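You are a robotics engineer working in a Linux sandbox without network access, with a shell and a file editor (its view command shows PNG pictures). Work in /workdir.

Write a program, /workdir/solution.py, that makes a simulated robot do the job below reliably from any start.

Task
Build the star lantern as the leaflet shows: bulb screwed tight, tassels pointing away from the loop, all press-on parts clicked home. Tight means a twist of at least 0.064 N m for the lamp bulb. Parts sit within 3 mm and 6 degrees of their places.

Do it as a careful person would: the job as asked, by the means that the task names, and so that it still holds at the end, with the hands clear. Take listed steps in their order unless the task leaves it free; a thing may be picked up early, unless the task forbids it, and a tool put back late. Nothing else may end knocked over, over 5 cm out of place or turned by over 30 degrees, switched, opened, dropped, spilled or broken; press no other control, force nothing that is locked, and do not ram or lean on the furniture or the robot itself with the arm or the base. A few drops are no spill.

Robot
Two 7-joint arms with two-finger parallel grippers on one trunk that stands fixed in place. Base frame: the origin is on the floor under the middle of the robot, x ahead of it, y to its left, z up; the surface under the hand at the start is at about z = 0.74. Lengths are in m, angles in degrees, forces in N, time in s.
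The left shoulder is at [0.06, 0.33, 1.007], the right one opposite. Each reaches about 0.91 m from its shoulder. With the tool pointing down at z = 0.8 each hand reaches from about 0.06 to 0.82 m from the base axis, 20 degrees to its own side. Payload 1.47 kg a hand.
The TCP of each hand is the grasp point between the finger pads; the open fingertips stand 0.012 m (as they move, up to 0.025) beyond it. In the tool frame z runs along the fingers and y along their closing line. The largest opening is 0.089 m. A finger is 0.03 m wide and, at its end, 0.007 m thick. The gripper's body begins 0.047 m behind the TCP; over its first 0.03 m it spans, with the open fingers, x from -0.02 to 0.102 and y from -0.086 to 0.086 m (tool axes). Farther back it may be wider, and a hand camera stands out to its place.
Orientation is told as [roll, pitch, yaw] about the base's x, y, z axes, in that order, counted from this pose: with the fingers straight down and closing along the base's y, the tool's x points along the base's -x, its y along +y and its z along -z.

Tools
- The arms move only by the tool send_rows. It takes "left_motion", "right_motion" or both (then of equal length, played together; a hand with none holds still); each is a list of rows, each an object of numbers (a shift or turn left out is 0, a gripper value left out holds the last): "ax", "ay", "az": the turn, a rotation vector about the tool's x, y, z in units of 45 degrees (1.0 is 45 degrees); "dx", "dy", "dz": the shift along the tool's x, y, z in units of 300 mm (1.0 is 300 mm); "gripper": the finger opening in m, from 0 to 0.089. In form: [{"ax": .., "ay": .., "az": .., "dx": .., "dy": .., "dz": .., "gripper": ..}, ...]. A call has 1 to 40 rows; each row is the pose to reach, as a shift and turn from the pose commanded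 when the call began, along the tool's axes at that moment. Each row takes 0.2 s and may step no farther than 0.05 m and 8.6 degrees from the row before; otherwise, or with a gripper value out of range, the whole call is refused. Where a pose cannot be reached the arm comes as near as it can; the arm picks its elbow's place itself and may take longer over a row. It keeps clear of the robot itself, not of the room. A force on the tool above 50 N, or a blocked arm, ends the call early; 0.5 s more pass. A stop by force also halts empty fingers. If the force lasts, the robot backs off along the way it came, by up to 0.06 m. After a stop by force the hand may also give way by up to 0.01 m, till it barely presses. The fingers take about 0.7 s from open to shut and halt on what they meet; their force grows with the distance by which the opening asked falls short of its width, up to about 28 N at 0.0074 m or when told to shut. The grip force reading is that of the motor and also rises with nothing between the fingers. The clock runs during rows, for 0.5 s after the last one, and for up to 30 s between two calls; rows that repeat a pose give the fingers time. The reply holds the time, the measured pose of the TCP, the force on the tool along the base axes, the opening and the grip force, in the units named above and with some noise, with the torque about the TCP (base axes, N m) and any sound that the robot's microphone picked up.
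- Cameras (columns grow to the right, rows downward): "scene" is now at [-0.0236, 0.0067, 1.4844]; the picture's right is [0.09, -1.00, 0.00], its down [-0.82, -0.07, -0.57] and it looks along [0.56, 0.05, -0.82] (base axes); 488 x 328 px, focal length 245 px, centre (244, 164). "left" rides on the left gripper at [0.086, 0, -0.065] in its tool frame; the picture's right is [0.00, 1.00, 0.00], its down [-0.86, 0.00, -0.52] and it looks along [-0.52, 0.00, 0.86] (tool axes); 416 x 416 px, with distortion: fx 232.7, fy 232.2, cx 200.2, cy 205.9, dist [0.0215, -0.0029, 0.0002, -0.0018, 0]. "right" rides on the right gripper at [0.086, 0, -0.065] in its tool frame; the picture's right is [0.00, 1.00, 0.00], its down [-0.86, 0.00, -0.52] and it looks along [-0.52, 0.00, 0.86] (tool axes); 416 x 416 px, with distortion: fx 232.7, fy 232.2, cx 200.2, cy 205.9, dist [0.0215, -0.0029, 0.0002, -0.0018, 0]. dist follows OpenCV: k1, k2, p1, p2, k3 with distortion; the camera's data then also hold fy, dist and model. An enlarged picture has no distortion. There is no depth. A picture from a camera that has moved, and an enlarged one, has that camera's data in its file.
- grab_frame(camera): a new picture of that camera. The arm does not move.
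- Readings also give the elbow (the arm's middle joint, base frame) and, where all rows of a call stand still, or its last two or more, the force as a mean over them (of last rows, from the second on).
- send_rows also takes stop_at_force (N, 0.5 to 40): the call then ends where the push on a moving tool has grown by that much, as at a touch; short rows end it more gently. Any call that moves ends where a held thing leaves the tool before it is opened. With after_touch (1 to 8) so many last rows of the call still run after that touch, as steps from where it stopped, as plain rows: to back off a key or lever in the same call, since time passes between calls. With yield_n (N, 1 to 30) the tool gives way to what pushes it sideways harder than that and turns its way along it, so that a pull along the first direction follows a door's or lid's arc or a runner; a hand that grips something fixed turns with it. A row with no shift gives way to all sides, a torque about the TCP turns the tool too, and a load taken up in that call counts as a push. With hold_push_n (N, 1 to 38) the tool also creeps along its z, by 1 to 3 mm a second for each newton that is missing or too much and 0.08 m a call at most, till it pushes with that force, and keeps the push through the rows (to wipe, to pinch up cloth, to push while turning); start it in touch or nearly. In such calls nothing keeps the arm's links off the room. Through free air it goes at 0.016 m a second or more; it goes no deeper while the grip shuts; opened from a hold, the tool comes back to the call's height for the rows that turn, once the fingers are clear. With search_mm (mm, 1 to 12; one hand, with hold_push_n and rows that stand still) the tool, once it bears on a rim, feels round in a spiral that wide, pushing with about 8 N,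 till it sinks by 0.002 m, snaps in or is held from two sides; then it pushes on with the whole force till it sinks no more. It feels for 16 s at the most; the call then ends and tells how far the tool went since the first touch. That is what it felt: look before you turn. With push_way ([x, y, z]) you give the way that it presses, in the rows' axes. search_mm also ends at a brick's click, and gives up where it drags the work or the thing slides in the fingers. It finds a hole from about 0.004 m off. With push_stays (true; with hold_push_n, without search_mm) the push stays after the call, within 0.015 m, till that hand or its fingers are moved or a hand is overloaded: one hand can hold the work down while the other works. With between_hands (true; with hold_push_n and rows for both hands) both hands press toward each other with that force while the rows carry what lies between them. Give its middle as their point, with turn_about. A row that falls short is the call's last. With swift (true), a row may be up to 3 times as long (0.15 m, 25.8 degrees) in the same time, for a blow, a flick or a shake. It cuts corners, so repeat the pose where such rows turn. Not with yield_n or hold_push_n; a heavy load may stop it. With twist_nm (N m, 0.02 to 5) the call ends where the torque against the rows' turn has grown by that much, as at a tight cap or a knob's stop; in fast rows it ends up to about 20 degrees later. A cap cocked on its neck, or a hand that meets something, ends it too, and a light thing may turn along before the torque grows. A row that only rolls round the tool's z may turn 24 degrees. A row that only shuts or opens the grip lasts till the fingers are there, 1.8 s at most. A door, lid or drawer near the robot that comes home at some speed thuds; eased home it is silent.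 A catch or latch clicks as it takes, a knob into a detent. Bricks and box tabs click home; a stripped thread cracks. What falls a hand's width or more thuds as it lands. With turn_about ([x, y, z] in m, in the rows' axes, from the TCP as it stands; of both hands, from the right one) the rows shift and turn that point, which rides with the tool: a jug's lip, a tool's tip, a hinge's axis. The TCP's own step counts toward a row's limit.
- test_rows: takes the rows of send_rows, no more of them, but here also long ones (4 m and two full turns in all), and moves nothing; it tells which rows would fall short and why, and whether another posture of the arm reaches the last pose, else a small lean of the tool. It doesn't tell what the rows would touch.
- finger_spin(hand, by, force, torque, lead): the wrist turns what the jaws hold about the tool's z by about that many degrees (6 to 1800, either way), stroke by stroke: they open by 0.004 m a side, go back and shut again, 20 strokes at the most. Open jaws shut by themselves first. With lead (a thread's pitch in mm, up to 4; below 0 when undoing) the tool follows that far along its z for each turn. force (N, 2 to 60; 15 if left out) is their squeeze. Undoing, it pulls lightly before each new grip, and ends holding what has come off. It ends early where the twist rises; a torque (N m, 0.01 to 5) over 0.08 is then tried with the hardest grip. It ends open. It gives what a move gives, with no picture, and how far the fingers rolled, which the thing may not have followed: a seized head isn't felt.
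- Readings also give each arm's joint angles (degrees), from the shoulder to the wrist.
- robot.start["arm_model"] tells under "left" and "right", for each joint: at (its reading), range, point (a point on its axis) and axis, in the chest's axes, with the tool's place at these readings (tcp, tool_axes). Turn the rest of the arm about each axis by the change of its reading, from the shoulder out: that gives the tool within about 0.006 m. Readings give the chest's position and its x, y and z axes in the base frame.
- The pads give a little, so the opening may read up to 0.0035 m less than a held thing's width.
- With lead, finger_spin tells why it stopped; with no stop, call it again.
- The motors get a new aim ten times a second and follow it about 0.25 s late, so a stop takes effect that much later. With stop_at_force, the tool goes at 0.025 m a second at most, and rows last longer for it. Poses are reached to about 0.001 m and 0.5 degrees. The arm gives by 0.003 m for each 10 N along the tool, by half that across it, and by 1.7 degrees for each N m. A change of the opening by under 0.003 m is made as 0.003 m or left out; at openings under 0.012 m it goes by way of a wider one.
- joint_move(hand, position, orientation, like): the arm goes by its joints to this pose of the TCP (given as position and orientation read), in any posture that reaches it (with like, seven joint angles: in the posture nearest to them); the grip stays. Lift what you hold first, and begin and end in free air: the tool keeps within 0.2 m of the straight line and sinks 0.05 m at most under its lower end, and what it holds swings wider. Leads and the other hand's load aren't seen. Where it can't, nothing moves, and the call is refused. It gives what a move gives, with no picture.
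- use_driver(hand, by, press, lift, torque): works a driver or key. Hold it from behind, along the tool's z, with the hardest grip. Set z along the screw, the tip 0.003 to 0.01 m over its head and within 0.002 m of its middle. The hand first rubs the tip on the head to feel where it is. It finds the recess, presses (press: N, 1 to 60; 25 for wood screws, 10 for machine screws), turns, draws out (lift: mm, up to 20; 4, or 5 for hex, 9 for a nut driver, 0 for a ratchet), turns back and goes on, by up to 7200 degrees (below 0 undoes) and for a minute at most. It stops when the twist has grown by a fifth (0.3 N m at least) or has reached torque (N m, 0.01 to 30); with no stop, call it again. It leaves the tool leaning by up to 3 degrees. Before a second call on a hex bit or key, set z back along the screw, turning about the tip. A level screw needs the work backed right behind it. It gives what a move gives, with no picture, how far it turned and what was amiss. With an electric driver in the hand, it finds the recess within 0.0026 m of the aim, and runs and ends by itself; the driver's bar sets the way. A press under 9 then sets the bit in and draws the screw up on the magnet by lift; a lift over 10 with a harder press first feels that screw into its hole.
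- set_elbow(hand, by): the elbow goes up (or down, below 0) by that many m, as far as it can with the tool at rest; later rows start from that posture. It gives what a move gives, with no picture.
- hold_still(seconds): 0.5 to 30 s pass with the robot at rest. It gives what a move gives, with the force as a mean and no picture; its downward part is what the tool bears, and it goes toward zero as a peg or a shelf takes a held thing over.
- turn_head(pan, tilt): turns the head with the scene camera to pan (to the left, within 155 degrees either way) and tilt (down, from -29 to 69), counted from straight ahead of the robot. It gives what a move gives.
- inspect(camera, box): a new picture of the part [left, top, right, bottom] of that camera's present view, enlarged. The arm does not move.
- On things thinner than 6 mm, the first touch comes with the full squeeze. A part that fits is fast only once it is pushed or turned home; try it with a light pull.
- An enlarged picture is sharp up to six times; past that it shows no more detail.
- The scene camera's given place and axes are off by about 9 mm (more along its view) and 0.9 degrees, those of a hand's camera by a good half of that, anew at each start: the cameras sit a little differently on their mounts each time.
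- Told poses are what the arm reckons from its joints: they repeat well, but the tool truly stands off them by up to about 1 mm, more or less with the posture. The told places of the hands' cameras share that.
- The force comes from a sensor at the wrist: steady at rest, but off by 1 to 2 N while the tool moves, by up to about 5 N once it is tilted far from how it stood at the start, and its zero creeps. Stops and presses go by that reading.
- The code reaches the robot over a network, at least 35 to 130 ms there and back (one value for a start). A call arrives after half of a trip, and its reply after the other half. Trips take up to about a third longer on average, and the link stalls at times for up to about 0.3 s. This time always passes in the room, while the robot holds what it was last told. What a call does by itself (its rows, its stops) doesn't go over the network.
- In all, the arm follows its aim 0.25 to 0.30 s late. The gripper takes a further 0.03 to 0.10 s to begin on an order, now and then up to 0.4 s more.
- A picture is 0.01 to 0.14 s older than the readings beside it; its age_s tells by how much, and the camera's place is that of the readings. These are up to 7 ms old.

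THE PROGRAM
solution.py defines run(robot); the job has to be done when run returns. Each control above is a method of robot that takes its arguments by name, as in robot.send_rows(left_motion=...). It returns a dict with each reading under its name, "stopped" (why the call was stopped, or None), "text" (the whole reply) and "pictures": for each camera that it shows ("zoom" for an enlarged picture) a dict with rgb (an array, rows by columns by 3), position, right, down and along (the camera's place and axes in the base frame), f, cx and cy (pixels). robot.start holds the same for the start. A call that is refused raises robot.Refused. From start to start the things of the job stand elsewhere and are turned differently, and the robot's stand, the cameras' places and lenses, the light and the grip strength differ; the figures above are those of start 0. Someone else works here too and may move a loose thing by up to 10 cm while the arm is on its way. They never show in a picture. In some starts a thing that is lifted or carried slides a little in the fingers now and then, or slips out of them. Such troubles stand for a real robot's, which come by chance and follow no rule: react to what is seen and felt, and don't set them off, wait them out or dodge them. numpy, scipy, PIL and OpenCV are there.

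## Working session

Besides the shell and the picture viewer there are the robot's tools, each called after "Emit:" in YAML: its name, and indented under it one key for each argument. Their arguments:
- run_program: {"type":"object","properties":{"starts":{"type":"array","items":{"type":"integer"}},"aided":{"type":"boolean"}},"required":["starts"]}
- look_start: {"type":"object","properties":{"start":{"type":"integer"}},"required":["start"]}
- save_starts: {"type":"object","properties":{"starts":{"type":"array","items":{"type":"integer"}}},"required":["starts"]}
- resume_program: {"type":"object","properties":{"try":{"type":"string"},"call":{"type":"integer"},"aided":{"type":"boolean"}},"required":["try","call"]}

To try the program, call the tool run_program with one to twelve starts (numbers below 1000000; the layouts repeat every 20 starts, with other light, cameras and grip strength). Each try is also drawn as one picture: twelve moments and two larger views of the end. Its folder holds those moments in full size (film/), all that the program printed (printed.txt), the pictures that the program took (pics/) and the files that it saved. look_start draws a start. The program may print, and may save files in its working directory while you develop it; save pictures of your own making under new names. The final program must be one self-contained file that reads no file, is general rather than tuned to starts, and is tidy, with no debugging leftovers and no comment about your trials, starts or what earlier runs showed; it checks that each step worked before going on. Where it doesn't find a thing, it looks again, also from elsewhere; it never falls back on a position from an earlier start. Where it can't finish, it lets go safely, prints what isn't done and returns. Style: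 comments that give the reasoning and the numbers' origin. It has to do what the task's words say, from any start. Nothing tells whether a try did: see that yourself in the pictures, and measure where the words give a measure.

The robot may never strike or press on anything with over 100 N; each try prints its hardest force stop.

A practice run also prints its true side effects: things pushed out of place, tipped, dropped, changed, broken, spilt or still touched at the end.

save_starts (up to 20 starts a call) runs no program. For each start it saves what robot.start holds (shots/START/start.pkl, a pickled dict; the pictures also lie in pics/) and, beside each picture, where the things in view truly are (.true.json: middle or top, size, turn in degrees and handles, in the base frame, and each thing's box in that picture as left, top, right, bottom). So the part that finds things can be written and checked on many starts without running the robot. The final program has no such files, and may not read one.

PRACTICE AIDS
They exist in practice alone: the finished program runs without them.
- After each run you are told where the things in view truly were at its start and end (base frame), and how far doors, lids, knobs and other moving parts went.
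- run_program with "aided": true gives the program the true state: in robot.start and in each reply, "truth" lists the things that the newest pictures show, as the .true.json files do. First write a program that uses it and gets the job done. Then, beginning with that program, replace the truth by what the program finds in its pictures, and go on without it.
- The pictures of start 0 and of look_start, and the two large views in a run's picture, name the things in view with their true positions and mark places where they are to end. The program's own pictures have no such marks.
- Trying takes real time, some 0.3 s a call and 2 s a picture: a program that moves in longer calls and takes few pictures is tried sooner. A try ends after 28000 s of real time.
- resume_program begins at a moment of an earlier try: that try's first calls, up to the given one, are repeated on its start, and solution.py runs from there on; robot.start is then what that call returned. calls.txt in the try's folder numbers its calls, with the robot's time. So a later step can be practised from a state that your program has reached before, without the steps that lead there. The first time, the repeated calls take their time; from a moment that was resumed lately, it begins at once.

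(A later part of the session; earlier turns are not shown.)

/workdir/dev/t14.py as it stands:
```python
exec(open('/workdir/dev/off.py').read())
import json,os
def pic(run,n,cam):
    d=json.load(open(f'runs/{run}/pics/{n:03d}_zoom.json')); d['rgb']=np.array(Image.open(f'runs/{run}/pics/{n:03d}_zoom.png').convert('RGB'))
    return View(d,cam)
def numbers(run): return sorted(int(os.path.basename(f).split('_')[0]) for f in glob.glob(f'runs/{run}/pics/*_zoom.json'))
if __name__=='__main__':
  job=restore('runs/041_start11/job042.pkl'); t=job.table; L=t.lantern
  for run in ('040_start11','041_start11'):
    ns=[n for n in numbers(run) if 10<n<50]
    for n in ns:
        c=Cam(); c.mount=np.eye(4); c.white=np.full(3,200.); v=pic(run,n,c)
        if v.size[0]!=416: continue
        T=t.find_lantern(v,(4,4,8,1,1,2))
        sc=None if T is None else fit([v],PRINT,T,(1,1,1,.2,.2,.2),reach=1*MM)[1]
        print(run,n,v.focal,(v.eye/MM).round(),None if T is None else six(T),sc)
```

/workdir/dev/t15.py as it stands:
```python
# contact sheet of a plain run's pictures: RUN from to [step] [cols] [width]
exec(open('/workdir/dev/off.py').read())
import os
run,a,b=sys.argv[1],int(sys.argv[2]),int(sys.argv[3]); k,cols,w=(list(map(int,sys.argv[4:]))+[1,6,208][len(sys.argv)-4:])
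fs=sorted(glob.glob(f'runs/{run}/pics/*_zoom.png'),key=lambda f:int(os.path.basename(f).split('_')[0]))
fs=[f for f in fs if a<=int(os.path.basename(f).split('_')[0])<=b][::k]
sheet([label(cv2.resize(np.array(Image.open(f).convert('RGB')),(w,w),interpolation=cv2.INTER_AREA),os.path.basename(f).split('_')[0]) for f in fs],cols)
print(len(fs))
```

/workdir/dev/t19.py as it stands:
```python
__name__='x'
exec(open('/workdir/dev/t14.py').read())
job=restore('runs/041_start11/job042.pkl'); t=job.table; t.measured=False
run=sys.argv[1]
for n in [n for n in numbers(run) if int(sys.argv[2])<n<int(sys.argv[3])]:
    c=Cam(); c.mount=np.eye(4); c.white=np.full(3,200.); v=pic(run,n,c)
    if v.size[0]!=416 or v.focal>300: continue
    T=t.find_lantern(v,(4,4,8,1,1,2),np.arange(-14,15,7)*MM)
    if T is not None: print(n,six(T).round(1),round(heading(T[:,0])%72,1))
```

```bash
cd /workdir && sed -n 1,700p solution.py
```

```text
"""Builds the star lantern: finds each part, carries it to its place, presses it home and checks it.

Poses are 4 x 4 matrices in metres. Shapes are written in millimetres, as they were measured in
enlarged pictures. The fits leave less than a millimetre of play, which is less than the error of
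the arms and cameras, so a held part and the lantern are always measured by the same camera from
the same spot: the errors common to both then drop out.
"""
import contextlib
import functools
import itertools
import re
from dataclasses import dataclass

import cv2
import numpy as np
from numpy.linalg import inv, norm
from scipy.ndimage import binary_erosion
from scipy.optimize import least_squares
from scipy.spatial import ConvexHull, KDTree
from scipy.spatial.transform import Rotation

MM = 0.001
X, Y, Z = np.eye(3)
DOWN = np.diag([-1.0, 1.0, -1.0, 1.0])  # the tool at roll, pitch and yaw 0
TABLE = 0.74                            # the height that the task gives; the cameras refine it


class Trouble(Exception):
    """A step did not go as it should and has to be tried anew."""


class Refusal(Trouble):
    """The robot would not do what was asked, and has not moved."""


class Missing(Trouble):
    """A search of the whole table has not found the part."""


class Link:
    """The robot's controls, with an ear on every reply: only its snap tells that a part is home."""

    def __init__(self, robot):
        self.robot, self.start, self.snaps = robot, robot.start, 0

    def call(self, control, **arguments):
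        try:
            reply = getattr(self.robot, control)(**arguments)
        except self.robot.Refused as refusal:
            raise Refusal(f'{control} was refused: {refusal}') from refusal
        self.snaps += bool(re.search(r'heard:.*(snap|click)', reply['text']))
        return reply


# ---------------------------------------------------------------------------------------------
# Poses and shapes

def pose(position=(0, 0, 0), axes=np.eye(3)):
    T = np.eye(4)
    T[:3, :3], T[:3, 3] = axes, position
    return T


def turn(axis, degrees):
    return pose(axes=Rotation.from_rotvec(np.radians(degrees) * axis).as_matrix())


def nudge(x):
    """The pose of a shift x[:3] and a rotation vector x[3:]."""
    return pose(x[:3], Rotation.from_rotvec(x[3:]).as_matrix())


def motion(T):
    """The shift and the rotation vector of a pose."""
    return np.r_[T[:3, 3], Rotation.from_matrix(T[:3, :3]).as_rotvec()]


def raised(T, height):
    return pose(height * Z) @ T


def apply(T, points):
    return np.asarray(points) @ T[:3, :3].T + T[:3, 3]


def apart(A, B):
    """Distance and angle (degrees) between two poses."""
    cosine = (np.trace(A[:3, :3].T @ B[:3, :3]) - 1) / 2
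    return norm(A[:3, 3] - B[:3, 3]), np.degrees(np.arccos(np.clip(cosine, -1, 1)))


def tilt(T):
    """How far a tool leans from pointing straight down, in degrees."""
    return np.degrees(np.arccos(np.clip(-T[2, 2], -1, 1)))


def heading(direction):
    return np.degrees(np.arctan2(direction[1], direction[0]))


def polar(radius, degrees, z=0.0):
    return np.array([radius * np.cos(np.radians(degrees)), radius * np.sin(np.radians(degrees)), z])


def lathe(*profile, at=(0, 0, 0)):
    """Corners of a round body, from (radius, height) pairs."""
    step = 10 if max(profile)[0] > 6 else 20
    return np.array([polar(r, a, z) + at for r, z in profile for a in range(0, 360, step)]) * MM


def ring(radius, z, x=0):
    """The rim of a hole, as a thin disc just off the face."""
    return lathe((radius, z - 0.005), (radius, z + 0.005), at=(x, 0, 0))


def block(xs, ys, zs):
    return np.array(list(itertools.product(xs, ys, zs))) * MM


def toothed(count, outer, inner, heights):
    """One convex wedge for each point of a star or tooth of a wheel."""
    half = 180 / count
    wedge = [(0, 0), (inner, -half), (outer, 0), (inner, half)]
    return [np.array([polar(r, a + 2 * half * k, z) for r, a in wedge for z in heights]) * MM
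            for k in range(count)]


class Shape:
    """A union of convex pieces, each given by its corners."""

    def __init__(self, *pieces):
        self.pieces, self.planes, marks, cloud, volumes = pieces, [], [], [], []
        for k, corners in enumerate(pieces):
            hull = ConvexHull(corners)
            faces = hull.equations
            volumes.append(hull.volume)
            self.planes.append(np.unique(faces.round(7), axis=0))
            for face, (ends, neighbours) in enumerate(zip(hull.simplices, hull.neighbors)):
                for i, other in enumerate(neighbours):
                    if other > face and faces[face, :3] @ faces[other, :3] < 0.9999:
                        a, b = corners[np.delete(ends, i)]
                        count = int(np.ceil(norm(b - a) / (1.5 * MM)))
                        spots = a + np.outer((np.arange(count) + 0.5) / count, b - a)
                        rest = np.r_[(b - a) / norm(b - a), faces[face, :3], faces[other, :3], k]
                        # Long edges get fewer marks, or they would outvote the ends of a slat.
                        marks.append(np.c_[spots, np.tile(rest, (count, 1))][::max(1, count // 25)])
                        cloud.extend(spots)
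        # Marks along all edges: place, direction, the normals of the two faces, and the piece.
        self.marks, self.along, self.left, self.right, self.owner = np.hsplit(np.vstack(marks), [3, 6, 9, 12])
        self.corners = np.vstack(pieces)
        self.middle = np.average([corners.mean(0) for corners in pieces], 0, volumes)
        self.cloud = np.array(cloud)[np.unique(np.round(np.array(cloud) / (3 * MM)), axis=0, return_index=True)[1]]
        spread = ((self.cloud - self.middle) ** 2).mean(0)
        self.radii = np.sqrt(spread.sum() - spread)  # about its three axes

    def placed(self, T):
        return [apply(T, piece) for piece in self.pieces]

    def distance(self, points):
        """A lower bound of the distance to the nearest of the points; below zero if one is inside."""
        return min((points @ p[:, :3].T + p[:, 3]).max(1).min(initial=1.0) for p in self.planes)

    def hides(self, points, eye, owner=None, margin=0.05 * MM):
        """Which points are hidden from the eye by pieces other than their owner."""
        hidden = np.zeros(len(points), bool)
        for k, planes in enumerate(self.planes):
            slope = (eye - points) @ planes[:, :3].T + 1e-12
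            crossing = (margin - points @ planes[:, :3].T - planes[:, 3]) / slope
            enters = np.where(slope < 0, crossing, 0).max(1).clip(0)
            leaves = np.where(slope > 0, crossing, 1).min(1)
            hidden |= (enters < leaves) & (owner != k)
        return hidden

    def outline(self, eye):
        """The marks on the silhouette and on visible sharp edges, with their directions."""
        left, right = (((eye - self.marks) * normal).sum(1) > 0 for normal in (self.left, self.right))
        sharp = (self.left * self.right).sum(1) < 0.5
        shown = np.flatnonzero((left != right) | (left & sharp))
        shown = shown[~self.hides(self.marks[shown], eye, self.owner[shown, 0])]
        return self.marks[shown], self.along[shown]


# ---------------------------------------------------------------------------------------------
# The kit. A part's origin is the mouth of the hole in its underside (the bulb's: its tip), and its
# z points up once it is fitted. The lantern's origin is the middle of its face, with x to the loop.

@dataclass(frozen=True, eq=False)
class Hold:
    """Where the pads may lie on a part. They close along the frame's y, and the tool may lean about it."""
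    frame: np.ndarray
    width: float
    cost: float


def holds(width, z, xs=(0,), spins=(0,)):
    return tuple(Hold(pose(np.array([x, 0, z]) * MM) @ turn(Z, spin), width * MM, 0.3 * rank)
                 for rank, x in enumerate(xs) for spin in spins)


def tipped(axis, *angles):
    return tuple((axis, angle) for angle in angles)


@dataclass(frozen=True, eq=False)
class Part:
    name: str
    shape: Shape
    colours: tuple
    period: float             # degrees about its z after which it looks the same; 0 if it is round
    rests: tuple              # (axis, degrees) from upright: the ways it lies when it is laid out
    lays: tuple               # the ways in which it may be let go: it stays so, or falls upright
    holds: tuple              # those with which it can be fitted
    bare: float               # the fingers then stay this far above its underside (the bead drops home)
    crown: tuple = None       # press-on parts: the height of the face to press, and the finger gap for it
    reversible: bool = False  # whether it is the same upside down
    mistakes: tuple = (0,)    # turns about its z by which a fit may be off and still match most edges

    def turns(self):
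        return [turn(Z, angle) for angle in range(0, 360, self.period or 15)]

    def variants(self, T, heights=(0,)):
        """The poses from which a fit near T has to start so as not to miss the true one."""
        return [raised(T, height) @ turn(Z, angle) for height in heights for angle in self.mistakes]

    def nearest(self, T, near):
        """Of the poses that look like T, the one that is turned least from near."""
        if self.reversible and T[:3, 2] @ near[:3, 2] < 0:
            T = self.flipped(T)
        R = T[:3, :3].T @ near[:3, :3]
        angle = heading([R[0, 0] + R[1, 1], R[1, 0] - R[0, 1]])
        return T @ turn(Z, round(angle / self.period) * self.period if self.period else angle)

    def flipped(self, T, axis=X, degrees=180):
        return T @ pose(self.shape.middle) @ turn(axis, degrees) @ pose(-self.shape.middle)

    def levelled(self, T):
        """T turned the short way so that one of its sides is down, and then tipped onto each of the others."""
        up = max((side * axis for axis in (X, Y, Z) for side in (1, -1)), key=lambda axis: T[2, :3] @ axis)
        hinge = np.cross(up, T[2, :3])
        T = self.flipped(T, hinge / (norm(hinge) + 1e-9), np.degrees(np.arcsin(norm(hinge))))
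        return [T] + [self.flipped(T, axis, degrees) for axis in (X, Y) for degrees in (90, 180, 270)]

    def lying(self, T, floor):
        """The turn of T, with the part's middle over the origin and its lowest corner on the floor."""
        T = pose(axes=T[:3, :3]) @ pose(-self.shape.middle)
        return raised(T, floor - apply(T, self.shape.corners)[:, 2].min())


UPRIGHT, LYING = tipped(Y, 0), tipped(Y, 90)

BULB = Part('bulb', Shape(lathe((4, 0), (6.75, 3.1), (6.75, 17.5)),
                          lathe((9.1, 17.6), (12.5, 23), (12.5, 38), (9.5, 44), (4, 46))),
            ('white',), 0, LYING, tipped(Y, 90, -90), holds(25, 31), 12 * MM)
SHADE = Part('shade', Shape(lathe((24.05, 0), (24.05, 54.2)), ring(21, -0.1), lathe((2.8, 54.3), (2.8, 62), (2.2, 63))),
             ('orange',), 0, LYING + UPRIGHT, tipped(Y, 0, 90, -90), holds(48, 32), 9 * MM, crown=(54 * MM, 16 * MM))
SLAT = Part('slat', Shape(block((-129, 129), (-7.9, 7.9), (0, 6)),
                          *(ring(2.9, z, x) for x in (-118.9, 118.9) for z in (-0.1, 6.1))),
            ('red',), 180, UPRIGHT, tipped(X, 0, 50, -50, 130, -130, 180),
            holds(16, 3, (50, 60, 40, 75, 20), (180,)), 0.8 * MM, reversible=True)
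SLAT_END = Shape(block((105, 129), (-7.9, 7.9), (0, 6)), ring(2.9, 6.1, 118.9))
BEAD = Part('bead', Shape(lathe((7, 0), (7, 18)), ring(2.9, -0.1), ring(2.9, 18.1)),
            ('blue',), 0, UPRIGHT + LYING, tipped(Y, 0, 90, -90), holds(13.6, 10), -12 * MM, reversible=True)
ROSETTE = Part('rosette', Shape(*(apply(turn(Z, 15), tooth) for tooth in toothed(12, 15.8, 13.5, (2.4, 14.1))),
                                lathe((13, 0), (13, 2.39)), lathe((6.9, 14.11), (5, 17.3))),
               ('yellow', 'red'), 30, UPRIGHT, tipped(Y, 0, 25, -25, 90, -90, 180),
               holds(30, 8), 2 * MM, crown=(16 * MM, 0))
STAR = Part('star', Shape(*toothed(5, 23.8, 12, (1.5, 12.8)), lathe((7, 0), (7, 1.49))),
            ('white',), 72, UPRIGHT, tipped(Y, 0, 25, -25, -90, 180),
            holds(45.6, 7, (7.4,), (0, 180)), 2 * MM, crown=(14 * MM, 0))
TASSEL = Part('tassel', Shape(lathe((8.9, 0), (8.9, 12.5), (8.4, 13)), block((8, 21), (-3.9, 3.9), (1, 7.5)),
                              block((21.1, 31.2), (-7.2, 7.2), (-5.8, 9.3)),
                              *(apply(pose(np.array([30, 2.73 * k, 0]) * MM) @ turn(Z, 3.15 * k),
                                      block((0, length), (-1.25, 1.25), (-5.8, 10)))
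                                for k, length in zip(np.arange(-2.5, 3), (43, 40) * 3))),
              ('yellow', 'magenta'), 360, UPRIGHT, tipped(X, 0, 20, -20, 90, -90, 180),
              holds(18, 7, spins=(0, 180)), 2 * MM, crown=(13 * MM, 0),
              mistakes=tuple(3.15 * k for k in range(-4, 5)))  # one strand for another
PARTS = (SLAT, TASSEL, ROSETTE, SHADE, BEAD, STAR, BULB)

# The posts in the order in which the slats join them, with the heights of collar and top (mm).
POSTS = [polar(125, 144 * k) for k in range(5)]
COLLARS, POST_TOPS = (0, 0, 6, 12, 18), (39, 21, 27, 33, 39)
PEGS = [np.array([-131.6, y, 0]) for y in (30, -30)]
DISC, FACE = 146 * MM, 10 * MM  # the back's radius, and its face's height over the table
MAT, RAILS = 2 * MM, 14 * MM     # the heights of the mat under it, and of the rails under the slats
FITTINGS = Shape(*(lathe((2.5, 0), (2.5, top - 1), (1.7, top), at=at) for at, top in zip(POSTS, POST_TOPS)),
                 *(lathe((7, 0), (7, collar), at=at) for at, collar in zip(POSTS, COLLARS) if collar),
                 *(lathe((2.8, 0), (2.8, 8), (2, 9), at=at) for at in PEGS),
                 lathe((10.5, 0), (10.5, 18)), lathe((20.7, 0), (20.7, 7)))
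BACK = Shape(*(lathe((radius, -8), (radius, 0)) for radius in range(146, 30, -16)),  # in rings, to mark its face too
             lathe((11, -5), (11, -2), at=(157, 0, 0)))                              # the loop


@dataclass(frozen=True, eq=False)
class Step:
    name: str
    part: Part
    seat: np.ndarray  # the part's pose on the lantern
    entry: float      # how far above the seat it first meets its post, peg or socket


def leaflet_steps():
    def step(name, part, at, z, entry, facing=0):
        return Step(name, part, pose((at + z * Z) * MM) @ turn(Z, facing), entry * MM)

    def slat(k):
        a, b = k, (k + 1) % 5
        return step(f'slat {k + 1}', SLAT, (POSTS[a] + POSTS[b]) / 2, 6 * k,
                    max(POST_TOPS[a], POST_TOPS[b]) - 6 * k, heading(POSTS[b] - POSTS[a]))

    middle = np.zeros(3)
    return [step('bulb', BULB, middle, 1, 17), step('shade', SHADE, middle, 0, 7),
            *map(slat, range(4)), step('bead', BEAD, POSTS[0], 6, 33), slat(4),
            *(step(f'rosette {k + 1}', ROSETTE, POSTS[k], POST_TOPS[k] - 8, 8, 15) for k in range(5)),
            step('star', STAR, middle, 54, 9),
            *(step(f'tassel {k + 1}', TASSEL, PEGS[k], 0, 9, 180) for k in range(2))]


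STEPS = leaflet_steps()


class Print:
< truncated lines 323-404 >
...w, high, vivid, bright = COLOURS[colour]
            found |= ((hue - low) % 360 < high - low) & (saturation > vivid) & (value > bright)
    return found


def painted(size, polygons, rim):
    """A mask of convex polygons, widened by a rim of so many cells."""
    mask = np.zeros(size, np.uint8)
    for corners in polygons:
        cv2.fillConvexPoly(mask, cv2.convexHull((corners.clip(-2000, 2000) * 16).astype(np.int32)), 1, shift=4)
    return cv2.dilate(mask, np.ones((2 * rim + 1,) * 2)) > 0


class Camera:
    """A camera with what has been learnt about it: how it sits on its mount, and its colour cast."""

    def __init__(self, link, name):
        self.link, self.name = link, name
        self.mount, self.white = np.eye(4), np.full(3, 200.0)
        self.whole = self.take([0, 0, *link.start['pictures'][name]['rgb'].shape[1::-1]])

    def take(self, box):
        """Enlarged pictures are free of distortion, so no others are used."""
        reply = self.link.call('inspect', camera=self.name, box=[int(round(side)) for side in box])
        return View(reply['pictures']['zoom'], self)

    def look(self):
        self.whole = self.take([0, 0, *self.whole.size])
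        return self.whole

    def zoom(self, points, place):
        """A picture of just these points; place is where the camera stands now."""
        size = self.whole.size
        pixels = self.whole.project(apply(self.whole.place @ inv(place), points)).clip(0, size)
        low, high = pixels.min(0), pixels.max(0)
        half = size / 2 * np.clip(((high - low) / size).max(), 1 / 5, 1)
        middle = np.clip((low + high) / 2, half, size - half)
        return self.take([*(middle - half), *(middle + half)])


class View:
    """A picture with its camera's pose, and the (shape, pose) pairs known to stand in its way."""

    def __init__(self, picture, camera):
        self.raw, self.camera, self.blockers = picture['rgb'], camera, []
        self.size = np.array(self.raw.shape[1::-1])
        self.focal, self.centre = picture['f'], np.array([picture['cx'], picture['cy']]) - 0.5
        axes = Rotation.from_matrix(np.c_[picture['right'], picture['down'], picture['along']])
        self.told = pose(picture['position'], axes.as_matrix())

    @property
    def place(self):
        return self.told @ self.camera.mount

    @property
    def eye(self):
        return self.place[:3, 3]

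    def project(self, points):
        ahead = (points - self.eye) @ self.place[:3, :3]
        return self.centre + self.focal * ahead[..., :2] / ahead[..., 2:].clip(MM)

    def onto(self, z, points):
        """Where the lines of sight through the points meet the level z."""
        rays = points - self.eye
        return self.eye + rays * (z - self.eye[2]) / rays[..., 2:]

    def sample(self, pixels):
        """The colours at a two-dimensional array of pixels, with white as 1."""
        u, v = np.moveaxis(pixels.astype(np.float32), -1, 0)
        colours = cv2.remap(self.raw.astype(np.float32), u, v, cv2.INTER_CUBIC, borderMode=cv2.BORDER_REPLICATE)
        return (colours.clip(0) / self.camera.white).astype(np.float32)

    def sees(self, points):
        pixels = self.project(points)
        seen = ((pixels > 3) & (pixels < self.size - 4)).all(1)
        for shape, T in self.blockers:
            back = inv(T)
            seen[seen] = ~shape.hides(apply(back, points[seen]), apply(back, self.eye), margin=0.5 * MM)
        return seen

    def chart(self, colours, grid):
        """For a grid of points: 1 where it shows one of the colours, -1 where not, 0 where unseen."""
        found = coloured(self.sample(self.project(grid)), colours)
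        return np.where(found, 1, -1).astype(np.float32) * self.sees(grid.reshape(-1, 3)).reshape(found.shape)

    def mask(self, pieces):
        """The pixels that show any of the convex pieces."""
        return painted(self.size[::-1], map(self.project, pieces), 1)

    def grain(self, grid):
        """For a grid of points: the direction of the edges there, as cosine and sine of twice its angle."""
        dx, dy = np.gradient(cv2.GaussianBlur(self.sample(self.project(grid)), (0, 0), 0.7), axis=(0, 1))
        doubled = np.dstack([(dy * dy - dx * dx).sum(2), (-2 * dx * dy).sum(2)])
        return cv2.GaussianBlur(doubled / ((dx * dx + dy * dy).sum(2)[..., None] + 0.03 ** 2), (0, 0), 0.7)


def level_grid(low, high, z, cell):
    x, y = np.mgrid[low[0]:high[0]:cell, low[1]:high[1]:cell]
    return np.dstack([x, y, np.full_like(x, z)])


def find_edges(view, marks, along, reach, unit, pale_inside, vote):
    """For each mark, the likeliest edge within reach across it: its normal, its pixel and a weight.

    reach is in units of so many pixels. With vote, the marks first agree on a common shift.
    """
    pixels = view.project(marks)
    tangent = view.project(marks + 0.1 * MM * along) - pixels
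    tangent /= norm(tangent, axis=1, keepdims=True)
    normal = tangent[:, ::-1] * [1, -1]
    offsets = np.arange(-reach - 2, reach + 2.1, 0.5)
    across = pixels[:, None] + normal[:, None] * offsets[:, None] * unit
    profile = sum(view.sample(across + side * unit * tangent[:, None]) for side in (-1, 0, 1)) / 3
    change = profile[:, 3:] - profile[:, :-3]
    # Red tells both the white and the yellow of the print from its green.
    strength = change[..., 0].clip(0) if pale_inside else norm(change, axis=2)
    offsets = (offsets[4:-1] + offsets[1:-4]) / 2
    before, here, after = strength[:, :-2], strength[:, 1:-1], strength[:, 2:]
    rows, expected, spread = np.arange(len(marks)), np.zeros(len(marks)), reach
    if vote:
        shifts = np.array([shift for shift in itertools.product(offsets[::2], repeat=2) if norm(shift) <= reach])
        columns = (2 * (shifts @ normal.T - offsets[0])).round().astype(int).clip(0, len(offsets) - 1)
        votes = np.sqrt(here.clip(0, 0.3))[rows, columns].mean(1) * (1 - 0.1 * (norm(shifts, axis=1) / reach) ** 2)
        expected, spread = normal @ shifts[votes.argmax()], max(2, reach / 2)
    merit = np.sqrt(here) * ((here > after) & (here >= before)) * np.exp(-((offsets - expected[:, None]) / spread) ** 2)
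    best = rows, merit.argmax(1)
    a, b, c = before[best], here[best], after[best]
    offset = offsets[best[1]] + 0.25 * np.clip((a - c) / (a - 2 * b + c - 1e-9), -1, 1)
    return normal, pixels + normal * offset[:, None] * unit, np.clip((b - 0.02) / 0.06, 0, 1) * (merit[best] > 0)


def fit(views, model, T, play, axes=np.eye(3), reach=3 * MM, start=None, least=20):
    """Moves the model from T, or from start, until its edges lie on those in the pictures.

    play holds the likely shifts (mm) and turns (degrees) from T along the axes. Returns the pose
    and the share of the visible edges that was found in the worst view, about 0.8 for a true fit.
    """
    play = np.r_[np.array(play[:3]) * MM, np.radians(play[3:])]
    pivot = pose(apply(T, model.marks.mean(0)), axes)
    local = inv(pivot) @ T
    x = np.zeros(6) if start is None else motion(inv(pivot) @ start @ inv(local)) / play

    def moved(x):
        return pivot @ nudge(x * play) @ local

    def misses(x):
        T = moved(x)
        return [((view.project(apply(T, marks)) - edge) * normal).sum(1) / unit
                for view, marks, normal, edge, unit in matches]

    for wide in (1, 0.7, 0.45, 0.2, 0, 0):
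        matches, weights, spans = [], [], []
        for view in views:
            scale = view.focal / norm(pivot[:3, 3] - view.eye)
            unit = max(1, 0.25 * MM * scale)  # the shapes are true to about a quarter of a millimetre
            span = 2 * max(1.5, reach * scale / unit / 2) ** wide
            marks, along = model.outline(apply(inv(moved(x)), view.eye))
            seen = view.sees(apply(moved(x), marks))
            if seen.sum() < least:
                return T, 0.0
            normal, edge, weight = find_edges(view, apply(moved(x), marks[seen]), along[seen] @ moved(x)[:3, :3].T,
                                              span, unit, model is PRINT, vote=wide == 1)
            matches.append((view, marks[seen], normal, edge, unit))
            weights.append(weight)
            spans.append(np.full(len(weight), span))
        span = np.hstack(spans)
        slopes = (np.array([np.hstack(misses(x + 1e-3 * e)) for e in np.eye(6)]) - np.hstack(misses(x))).T / 1e-3
        for strictness in (1, 2, 4, 4) if wide == 1 else (3, 4, 4):
            miss = np.hstack(misses(x))
            w = np.hstack(weights) / (1 + (strictness * miss / span) ** 2) ** 2 / (0.5 * span) ** 2
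            x = x - np.linalg.solve(slopes.T @ (slopes * w[:, None]) + np.eye(6), slopes.T @ (w * miss) + x)
    return moved(x), min(np.mean(weight * np.exp(-(miss / 1.2) ** 2)) for weight, miss in zip(weights, misses(x)))


def likeliest(fits):
    """The best of (pose, score) pairs."""
    return max(fits, key=lambda result: result[1], default=(np.eye(4), 0))


def settle(views, shape, T, play, good):
    """Fits a shape, and then again from kicks off the best fit until it is good or gets no better.

    The kicks, along and about the shape's own axes, get a fit out of a rut such as a slat's long
    edges in place but not its ends.
    """
    def framed(T):
        return np.mean([view.sees(apply(T, shape.cloud)).mean() for view in views]) + 1e-9

    def attempt(U):  # a fit gains nothing by moving what does not match out of sight
        for reach in (4 * MM, 1.5 * MM):
            U, score = fit(views, shape, U, play, U[:3, :3], reach)
        return U, score * min(1, framed(U) / framed(T))

    steps = np.r_[[2.5 * MM] * 3, np.minimum(3 * MM / shape.radii, 0.25)]
    counts = np.r_[2 + np.ptp(shape.corners, axis=0) // 0.06, 2, 2, 2] * (np.array(play) >= 1)
    kicks = [pose(shape.middle) @ nudge(side * k * step) @ pose(-shape.middle)
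             for step, count in zip(np.diag(steps), counts) for k in np.arange(count) + 1 for side in (1, -1)]
    best, start = attempt(T), None
    while best is not start and best[1] < good:
        start = best
        for kick in kicks:
            result = attempt(start[0] @ kick)
            if result[1] > best[1] + 0.03:
                best = result
    return best


def best_shift(chart, pattern):
    """The best score of a square pattern on a chart, and the cell where its middle then lies."""
    half = len(pattern) // 2
    scores = cv2.matchTemplate(cv2.copyMakeBorder(chart, *[half] * 4, cv2.BORDER_CONSTANT), pattern, cv2.TM_CCORR)
    return scores.max(), np.unravel_index(scores.argmax(), scores.shape)


def search_lantern(view, low, high, z):
    """The lantern's rough pose on the level z, but for a multiple of 72 degrees, and how well it matches."""
    cell = 2.5 * MM
    grid = level_grid(low, high, z, cell)
    chart, face = view.chart(('green',), grid), PRINT.green(cell)
    spins = {a: cv2.getRotationMatrix2D((len(face) // 2,) * 2, a, 1) for a in range(0, 72, 2)}
    score, at, angle = max((*best_shift(chart, cv2.warpAffine(face, spin, face.shape)), a) for a, spin in spins.items())
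    return pose(grid[at]) @ turn(Z, angle), score / np.abs(face).sum()


def covered(view, pieces, grid, rim=2):
    """The cells of a level grid at which the view shows the convex pieces."""
    corner, cell = grid[0, 0], grid[1, 0, 0] - grid[0, 0, 0]
    return painted(grid.shape[:2], [(view.onto(corner[2], piece) - corner)[:, 1::-1] / cell for piece in pieces], rim)


def likeness(view, shape, T, square):
    """A pattern that scores up to 1 for the shape's colour and up to 1 for the grain of its edges."""
    inside, corner = covered(view, shape.placed(T), square, 0), square[0, 0]
    colour = 2.0 * inside - cv2.dilate(inside.astype(np.uint8), np.ones((7, 7)))
    marks, along = shape.outline(apply(inv(T), view.eye))
    spots, ahead = (view.onto(corner[2], apply(T, points)) for points in (marks, marks + MM * along))
    way = (ahead - spots) @ [1, 1j, 0]
    length = np.abs(way) + 1e-9
    grain = np.zeros(inside.shape, complex)
    cells = ((spots - corner)[:, :2] / (square[1, 0, 0] - corner[0])).round().astype(int).clip(0, len(square) - 1)
    np.add.at(grain, tuple(cells.T), way ** 2 / length / length.sum())
    return np.dstack([colour / np.abs(colour).sum(), grain.real, grain.imag]).astype(np.float32)


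def search_part(view, part, low, high, floor, wanted):
    """Things of the part's colour and outline that lie on a level: for each, its likeliest poses.

    wanted tells for a grid of points whether to search there.
    """
    corners, middle = part.shape.corners, part.shape.middle
    radius = norm(corners - middle, axis=1).max()
    cell = np.clip(radius / 30, 0.7 * MM, 2 * MM)
    half = int(1.3 * radius / cell) + 4
    rests = [part.lying(turn(*rest), floor) for rest in part.rests]
    grid = level_grid(low, high, apply(rests[0], middle)[2], cell)
    colour = view.chart(part.colours, grid) * wanted(grid)
    chart = np.dstack([colour, view.grain(grid) * np.abs(colour)[..., None]]).astype(np.float32)
    thin, wide, long = np.sort(np.ptp(corners, axis=0)) / cell
    untried, things = colour > 0, []
    for _ in range(12):
        _, labels, stats, _ = cv2.connectedComponentsWithStats(untried.astype(np.uint8))
        areas = stats[1:, 4] * (stats[1:, 4] < 6 * wide * long)
        if areas.max(initial=0) < 0.25 * thin * long:
            break
        blob = labels == areas.argmax() + 1
        cells, margin = np.argwhere(blob), min(half, 45)
        window = tuple(slice(max(a - margin, 0), b + margin) for a, b in zip(cells.min(0), cells.max(0)))
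        centre, guesses = grid[blob].mean(0), []
        square = level_grid(centre - half * cell, centre + (half + 0.5) * cell, centre[2], cell)
        for T in rests:
            period = (part.period or 1) if abs(T[2, 2]) > 0.9 else 360
            for angle in np.arange(0, period, min(np.degrees(4 * MM / radius), 8, period / 5) if period > 1 else 1):
                guess = pose(centre * [1, 1, 0]) @ turn(Z, angle) @ T
                score, at = best_shift(chart[window], likeness(view, part.shape, guess, square))
                guesses.append((score, pose(grid[window][at] - centre) @ guess))
        guesses.sort(key=lambda guess: -guess[0])
        if guesses[0][0] < 0.5:
            untried &= ~blob
            continue
        likely = []
        for score, T in guesses:
            if score > guesses[0][0] - 0.2 and len(likely) < 3 and all(apart(T, U)[1] > 25 for U in likely):
                likely.append(T)
        things.append(likely)
        taken = covered(view, part.shape.placed(likely[0]), grid)
        chart[taken] = 0  # what one thing explains cannot stand for another
        untried &= ~taken if (taken & blob).any() else ~blob
    return things


def search_space(views, charts, shape, low, high):
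    """The few poses, of all there are in a box, in which a shape best covers the 1s of each view's chart.

    Poses drawn at random climb by ever smaller random steps.
    """
    def merit(points):
```

```bash
cd /workdir && python dev/t15.py 052_start136 480 530 1 4 310 && python dev/t19.py 052_start136 10 70 2>&1 | tail -20
```

```text
8
14 [529.8 -18.6 747.8  -0.6   0.4  90.6] 18.6
16 [529.2 -20.5 748.1  -0.4  -0.3  90.8] 18.8
19 [529.6 -19.1 747.5  -0.   -0.6  90.6] 18.6
21 [531.4 -18.6 748.    0.5  -0.1  90.8] 18.8
24 [530.2 -19.2 747.8   0.6   0.4  90.6] 18.6
31 [525.6 -15.8 751.9   0.1   0.2  90.1] 18.1
34 [523.4 -20.5 750.3  -0.1   0.2  90. ] 18.0
36 [527.5 -24.4 752.4  -0.3   0.2  90.1] 18.1
39 [532.2 -23.9 750.   -0.1  -0.   90. ] 18.0
41 [533.7 -18.4 752.6   0.   -0.1  90.1] 18.1
68 [487.6  12.3 747.3  -0.    0.   89.2] 17.2
```

View /workdir/pics/m.png

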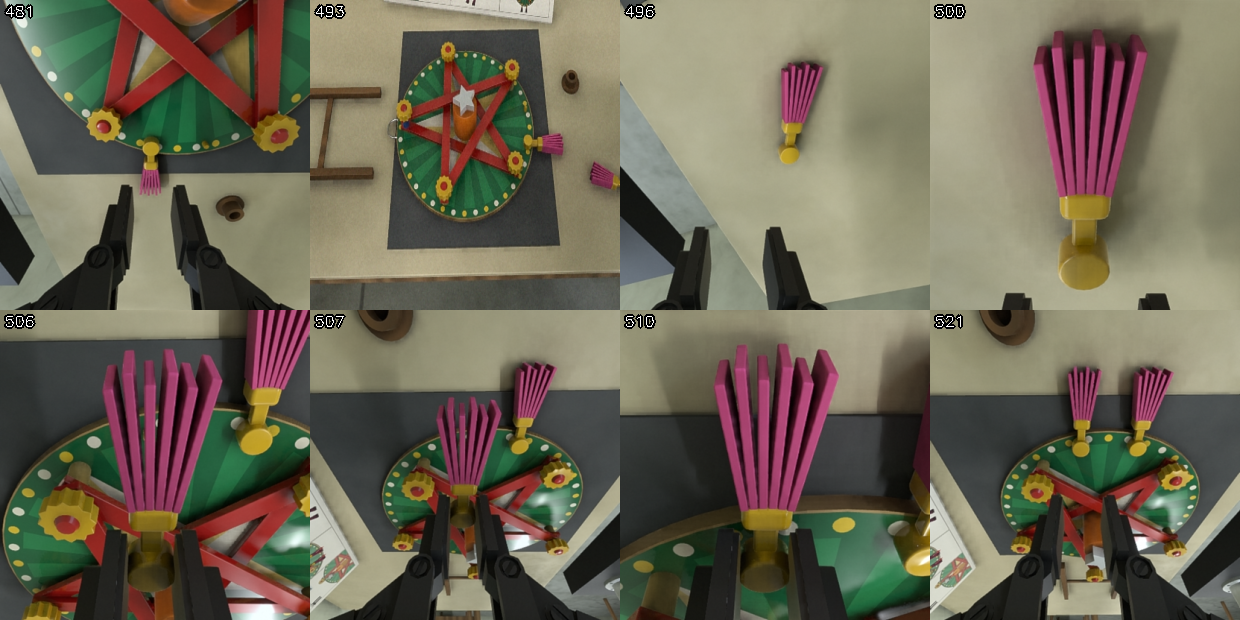

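Emit:
run_program:
  starts: [240,241,242,244,245]

```text
start 240: the program ran to its end; ended at 761 s after 459 calls; force stops 0; side effects: none; picture: runs/053_start240/film.png
truly, at the start (base frame, m): lantern back middle [0.529, 0.1, 0.766], turned -90.0 degrees; star slat middle [0.49, 0.31, 0.757], turned 4.0 degrees; star slat middle [0.51, 0.364, 0.757], turned -1.0 degrees; star slat middle [0.487, 0.415, 0.757], turned 0.0 degrees; star slat middle [0.475, 0.458, 0.757], turned -5.0 degrees; star slat middle [0.449, 0.521, 0.757], turned -5.0 degrees; spacer bead middle [0.642, -0.13, 0.749], turned -30.0 degrees; rosette middle [0.338, 0.037, 0.75], turned -17.0 degrees; rosette middle [0.448, -0.099, 0.748], turned -77.0 degrees; rosette middle [0.594, -0.211, 0.748], turned -70.0 degrees; rosette middle [0.446, -0.164, 0.748], turned 123.0 degrees; rosette middle [0.534, -0.336, 0.748], turned 105.0 degrees; lamp bulb middle [0.364, -0.147, 0.752], turned 95.0 degrees; lamp shade middle [0.675, -0.239, 0.764], turned -62.0 degrees; centre star middle [0.462, -0.232, 0.747], turned 11.0 degrees; tassel middle [0.312, -0.089, 0.75], turned 170.0 degrees
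truly, at the end (base frame, m): lantern back middle [0.528, 0.1, 0.766], turned -91.0 degrees; star slat middle [0.529, 0.137, 0.753], turned -19.0 degrees; star slat middle [0.486, 0.078, 0.759], turned -55.0 degrees; star slat middle [0.556, 0.1, 0.765], turned -91.0 degrees; star slat middle [0.486, 0.123, 0.771], turned -126.0 degrees; star slat middle [0.529, 0.063, 0.777], turned 18.0 degrees; spacer bead middle [0.642, 0.099, 0.765], turned 37.0 degrees; rosette middle [0.642, 0.099, 0.789], turned -61.0 degrees; rosette middle [0.417, 0.175, 0.77], turned -90.0 degrees; rosette middle [0.557, 0.219, 0.783], turned 59.0 degrees; rosette middle [0.555, -0.019, 0.777], turned 150.0 degrees; rosette middle [0.415, 0.028, 0.789], turned -180.0 degrees; lamp shade middle [0.517, 0.1, 0.782], turned 149.0 degrees; centre star middle [0.515, 0.099, 0.812], turned 125.0 degrees; tassel middle [0.354, 0.132, 0.753], turned -91.0 degrees; tassel middle [0.354, 0.072, 0.753], turned -91.0 degrees
The lantern is built.

start 241: the program ran to its end; ended at 798 s after 459 calls; force stops 0; side effects: none; picture: runs/053_start241/film.png
truly, at the start (base frame, m): lantern back middle [0.529, -0.05, 0.766], turned -90.0 degrees; star slat middle [0.451, 0.169, 0.757], turned -9.0 degrees; star slat middle [0.483, 0.221, 0.757], turned 0.0 degrees; star slat middle [0.487, 0.265, 0.757], turned 0.0 degrees; star slat middle [0.479, 0.309, 0.757], turned 0.0 degrees; star slat middle [0.525, 0.374, 0.755], turned -9.0 degrees; spacer bead middle [0.617, -0.377, 0.749], turned 21.0 degrees; rosette middle [0.332, -0.092, 0.75], turned -45.0 degrees; rosette middle [0.496, -0.351, 0.748], turned -74.0 degrees; rosette middle [0.754, -0.41, 0.748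], turned -163.0 degrees; rosette middle [0.685, -0.373, 0.748], turned 86.0 degrees; rosette middle [0.63, -0.464, 0.748], turned 83.0 degrees; lamp bulb middle [0.519, -0.264, 0.752], turned -97.0 degrees; lamp shade middle [0.473, -0.498, 0.764], turned 152.0 degrees; centre star middle [0.629, -0.263, 0.747], turned -79.0 degrees; tassel middle [0.313, -0.306, 0.749], turned 160.0 degrees
truly, at the end (base frame, m): lantern back middle [0.528, -0.05, 0.766], turned -91.0 degrees; star slat middle [0.529, -0.014, 0.753], turned -19.0 degrees; star slat middle [0.485, -0.073, 0.759], turned -55.0 degrees; star slat middle [0.555, -0.052, 0.765], turned 89.0 degrees; star slat middle [0.486, -0.027, 0.771], turned -127.0 degrees; star slat middle [0.528, -0.087, 0.777], turned -163.0 degrees; spacer bead middle [0.642, -0.053, 0.765], turned -43.0 degrees; rosette middle [0.642, -0.052, 0.789], turned -121.0 degrees; rosette middle [0.417, 0.025, 0.77], turned -61.0 degrees; rosette middle [0.415, -0.122, 0.789], turned -61.0 degrees; rosette middle [0.553, -0.17, 0.777], turned 90.0 degrees; rosette middle [0.558, 0.068, 0.783], turned 149.0 degrees; lamp bulb middle [0.517, -0.05, 0.774], turned -67.0 degrees; lamp shade middle [0.517, -0.05, 0.782], turned -106.0 degrees; centre star middle [0.518, -0.048, 0.812], turned -19.0 degrees; tassel middle [0.354, -0.018, 0.753], turned -91.0 degrees
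The lantern is built.

start 242: the program ran to its end; ended at 758 s after 462 calls; force stops 0; side effects: none; picture: runs/053_start242/film.png
truly, at the start (base frame, m): lantern back middle [0.479, 0.05, 0.766], turned -90.0 degrees; star slat middle [0.46, 0.244, 0.743], turned 1.0 degrees; star slat middle [0.426, 0.317, 0.757], turned 3.0 degrees; star slat middle [0.437, 0.365, 0.757], turned 0.0 degrees; star slat middle [0.428, 0.419, 0.757], turned -1.0 degrees; star slat middle [0.426, 0.468, 0.757], turned 0.0 degrees; spacer bead middle [0.623, -0.167, 0.749], turned -133.0 degrees; rosette middle [0.568, -0.155, 0.748], turned 20.0 degrees; rosette middle [0.272, 0.055, 0.75], turned 168.0 degrees; rosette middle [0.449, -0.21, 0.748], turned 155.0 degrees; rosette middle [0.554, -0.225, 0.748], turned -18.0 degrees; rosette middle [0.411, -0.29, 0.748], turned 27.0 degrees; lamp bulb middle [0.392, -0.181, 0.752], turned -89.0 degrees; lamp shade middle [0.288, -0.409, 0.764], turned -75.0 degrees; centre star middle [0.333, -0.311, 0.747], turned 72.0 degrees; tassel middle [0.292, -0.172, 0.749], turned 126.0 degrees
truly, at the end (base frame, m): lantern back middle [0.478, 0.048, 0.766], turned -91.0 degrees; star slat middle [0.479, 0.084, 0.753], turned -19.0 degrees; star slat middle [0.436, 0.025, 0.759], turned -55.0 degrees; star slat middle [0.505, 0.048, 0.765], turned -91.0 degrees; star slat middle [0.436, 0.071, 0.771], turned -127.0 degrees; star slat middle [0.478, 0.011, 0.777], turned 18.0 degrees; spacer bead middle [0.592, 0.047, 0.765], turned -159.0 degrees; rosette middle [0.366, 0.123, 0.77], turned 29.0 degrees; rosette middle [0.592, 0.047, 0.789], turned 59.0 degrees; rosette middle [0.504, -0.071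, 0.777], turned 149.0 degrees; rosette middle [0.507, 0.166, 0.783], turned -61.0 degrees; rosette middle [0.365, -0.024, 0.789], turned 30.0 degrees; lamp shade middle [0.467, 0.048, 0.782], turned 163.0 degrees; centre star middle [0.465, 0.049, 0.812], turned 53.0 degrees; tassel middle [0.304, 0.08, 0.753], turned -90.0 degrees; tassel middle [0.303, 0.02, 0.753], turned -91.0 degrees
The lantern is built.

start 244: the program ran to its end; ended at 785 s after 453 calls; force stops 0; side effects: none; picture: runs/053_start244/film.png
truly, at the start (base frame, m): lantern back middle [0.482, -0.099, 0.766], turned -90.0 degrees; star slat middle [0.395, 0.105, 0.757], turned 6.0 degrees; star slat middle [0.498, 0.162, 0.757], turned 3.0 degrees; star slat middle [0.437, 0.215, 0.757], turned 0.0 degrees; star slat middle [0.429, 0.259, 0.757], turned 0.0 degrees; star slat middle [0.397, 0.319, 0.757], turned 1.0 degrees; spacer bead middle [0.278, -0.19, 0.751], turned 127.0 degrees; rosette middle [0.507, -0.46, 0.748], turned -142.0 degrees; rosette middle [0.529, -0.534, 0.748], turned 98.0 degrees; rosette middle [0.385, -0.495, 0.748], turned 17.0 degrees; rosette middle [0.624, -0.389, 0.748], turned 49.0 degrees; rosette middle [0.484, -0.365, 0.748], turned 55.0 degrees; lamp bulb middle [0.273, -0.396, 0.752], turned 178.0 degrees; lamp shade middle [0.635, -0.516, 0.764], turned -83.0 degrees; centre star middle [0.277, -0.619, 0.747], turned 109.0 degrees; tassel middle [0.434, -0.582, 0.749], turned 164.0 degrees
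truly, at the end (base frame, m): lantern back middle [0.484, -0.099, 0.766], turned -90.0 degrees; star slat middle [0.485, -0.062, 0.753], turned -19.0 degrees; star slat middle [0.441, -0.121, 0.759], turned -55.0 degrees; star slat middle [0.511, -0.1, 0.765], turned 89.0 degrees; star slat middle [0.442, -0.076, 0.771], turned -127.0 degrees; star slat middle [0.485, -0.136, 0.777], turned -162.0 degrees; spacer bead middle [0.598, -0.099, 0.765], turned -159.0 degrees; rosette middle [0.51, -0.218, 0.777], turned -121.0 degrees; rosette middle [0.371, -0.171, 0.789], turned 120.0 degrees; rosette middle [0.512, 0.02, 0.783], turned 29.0 degrees; rosette middle [0.372, -0.024, 0.77], turned 120.0 degrees; rosette middle [0.598, -0.1, 0.789], turned 89.0 degrees; lamp shade middle [0.473, -0.099, 0.782], turned 89.0 degrees; centre star middle [0.471, -0.1, 0.812], turned 125.0 degrees; tassel middle [0.309, -0.127, 0.753], turned -91.0 degrees; tassel middle [0.31, -0.067, 0.753], turned -90.0 degrees
The lantern is built.

start 245: the program ran to its end; ended at 885 s after 502 calls; force stops 0; side effects: none; picture: runs/053_start245/film.png
truly, at the start (base frame, m): lantern back middle [0.49, 0.001, 0.766], turned -89.0 degrees; star slat middle [0.432, 0.198, 0.752], turned -3.0 degrees; star slat middle [0.44, 0.254, 0.757], turned 1.0 degrees; star slat middle [0.424, 0.299, 0.757], turned 0.0 degrees; star slat middle [0.433, 0.351, 0.757], turned -6.0 degrees; star slat middle [0.471, 0.454, 0.743], turned 3.0 degrees; spacer bead middle [0.588, -0.19, 0.749], turned -110.0 degrees; rosette middle [0.381, -0.219, 0.748], turned -144.0 degrees; rosette middle [0.583, -0.261, 0.748], turned -167.0 degrees; rosette middle [0.454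, -0.203, 0.748], turned 57.0 degrees; rosette middle [0.296, 0.085, 0.75], turned -166.0 degrees; rosette middle [0.454, -0.433, 0.748], turned 4.0 degrees; lamp bulb middle [0.245, -0.122, 0.752], turned 93.0 degrees; lamp shade middle [0.384, -0.316, 0.764], turned 47.0 degrees; centre star middle [0.564, -0.415, 0.747], turned -124.0 degrees; tassel middle [0.28, -0.32, 0.749], turned 83.0 degrees
truly, at the end (base frame, m): lantern back middle [0.488, 0.001, 0.766], turned -90.0 degrees; star slat middle [0.489, 0.037, 0.753], turned 162.0 degrees; star slat middle [0.446, -0.023, 0.759], turned -54.0 degrees; star slat middle [0.515, 0.001, 0.765], turned -90.0 degrees; star slat middle [0.446, 0.023, 0.771], turned -126.0 degrees; star slat middle [0.488, -0.036, 0.777], turned -162.0 degrees; spacer bead middle [0.602, 0.001, 0.765], turned -64.0 degrees; rosette middle [0.516, -0.118, 0.777], turned -90.0 degrees; rosette middle [0.515, 0.12, 0.783], turned -150.0 degrees; rosette middle [0.375, 0.074, 0.77], turned 61.0 degrees; rosette middle [0.602, 0.001, 0.789], turned 120.0 degrees; rosette middle [0.376, -0.073, 0.789], turned 29.0 degrees; lamp shade middle [0.477, 0.0, 0.782], turned -112.0 degrees; centre star middle [0.479, 0.001, 0.812], turned -90.0 degrees; tassel middle [0.314, 0.03, 0.753], turned -90.0 degrees; tassel middle [0.314, -0.03, 0.753], turned -90.0 degrees
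bulb: the bulb slipped out of the fingers
The lantern is built.
```

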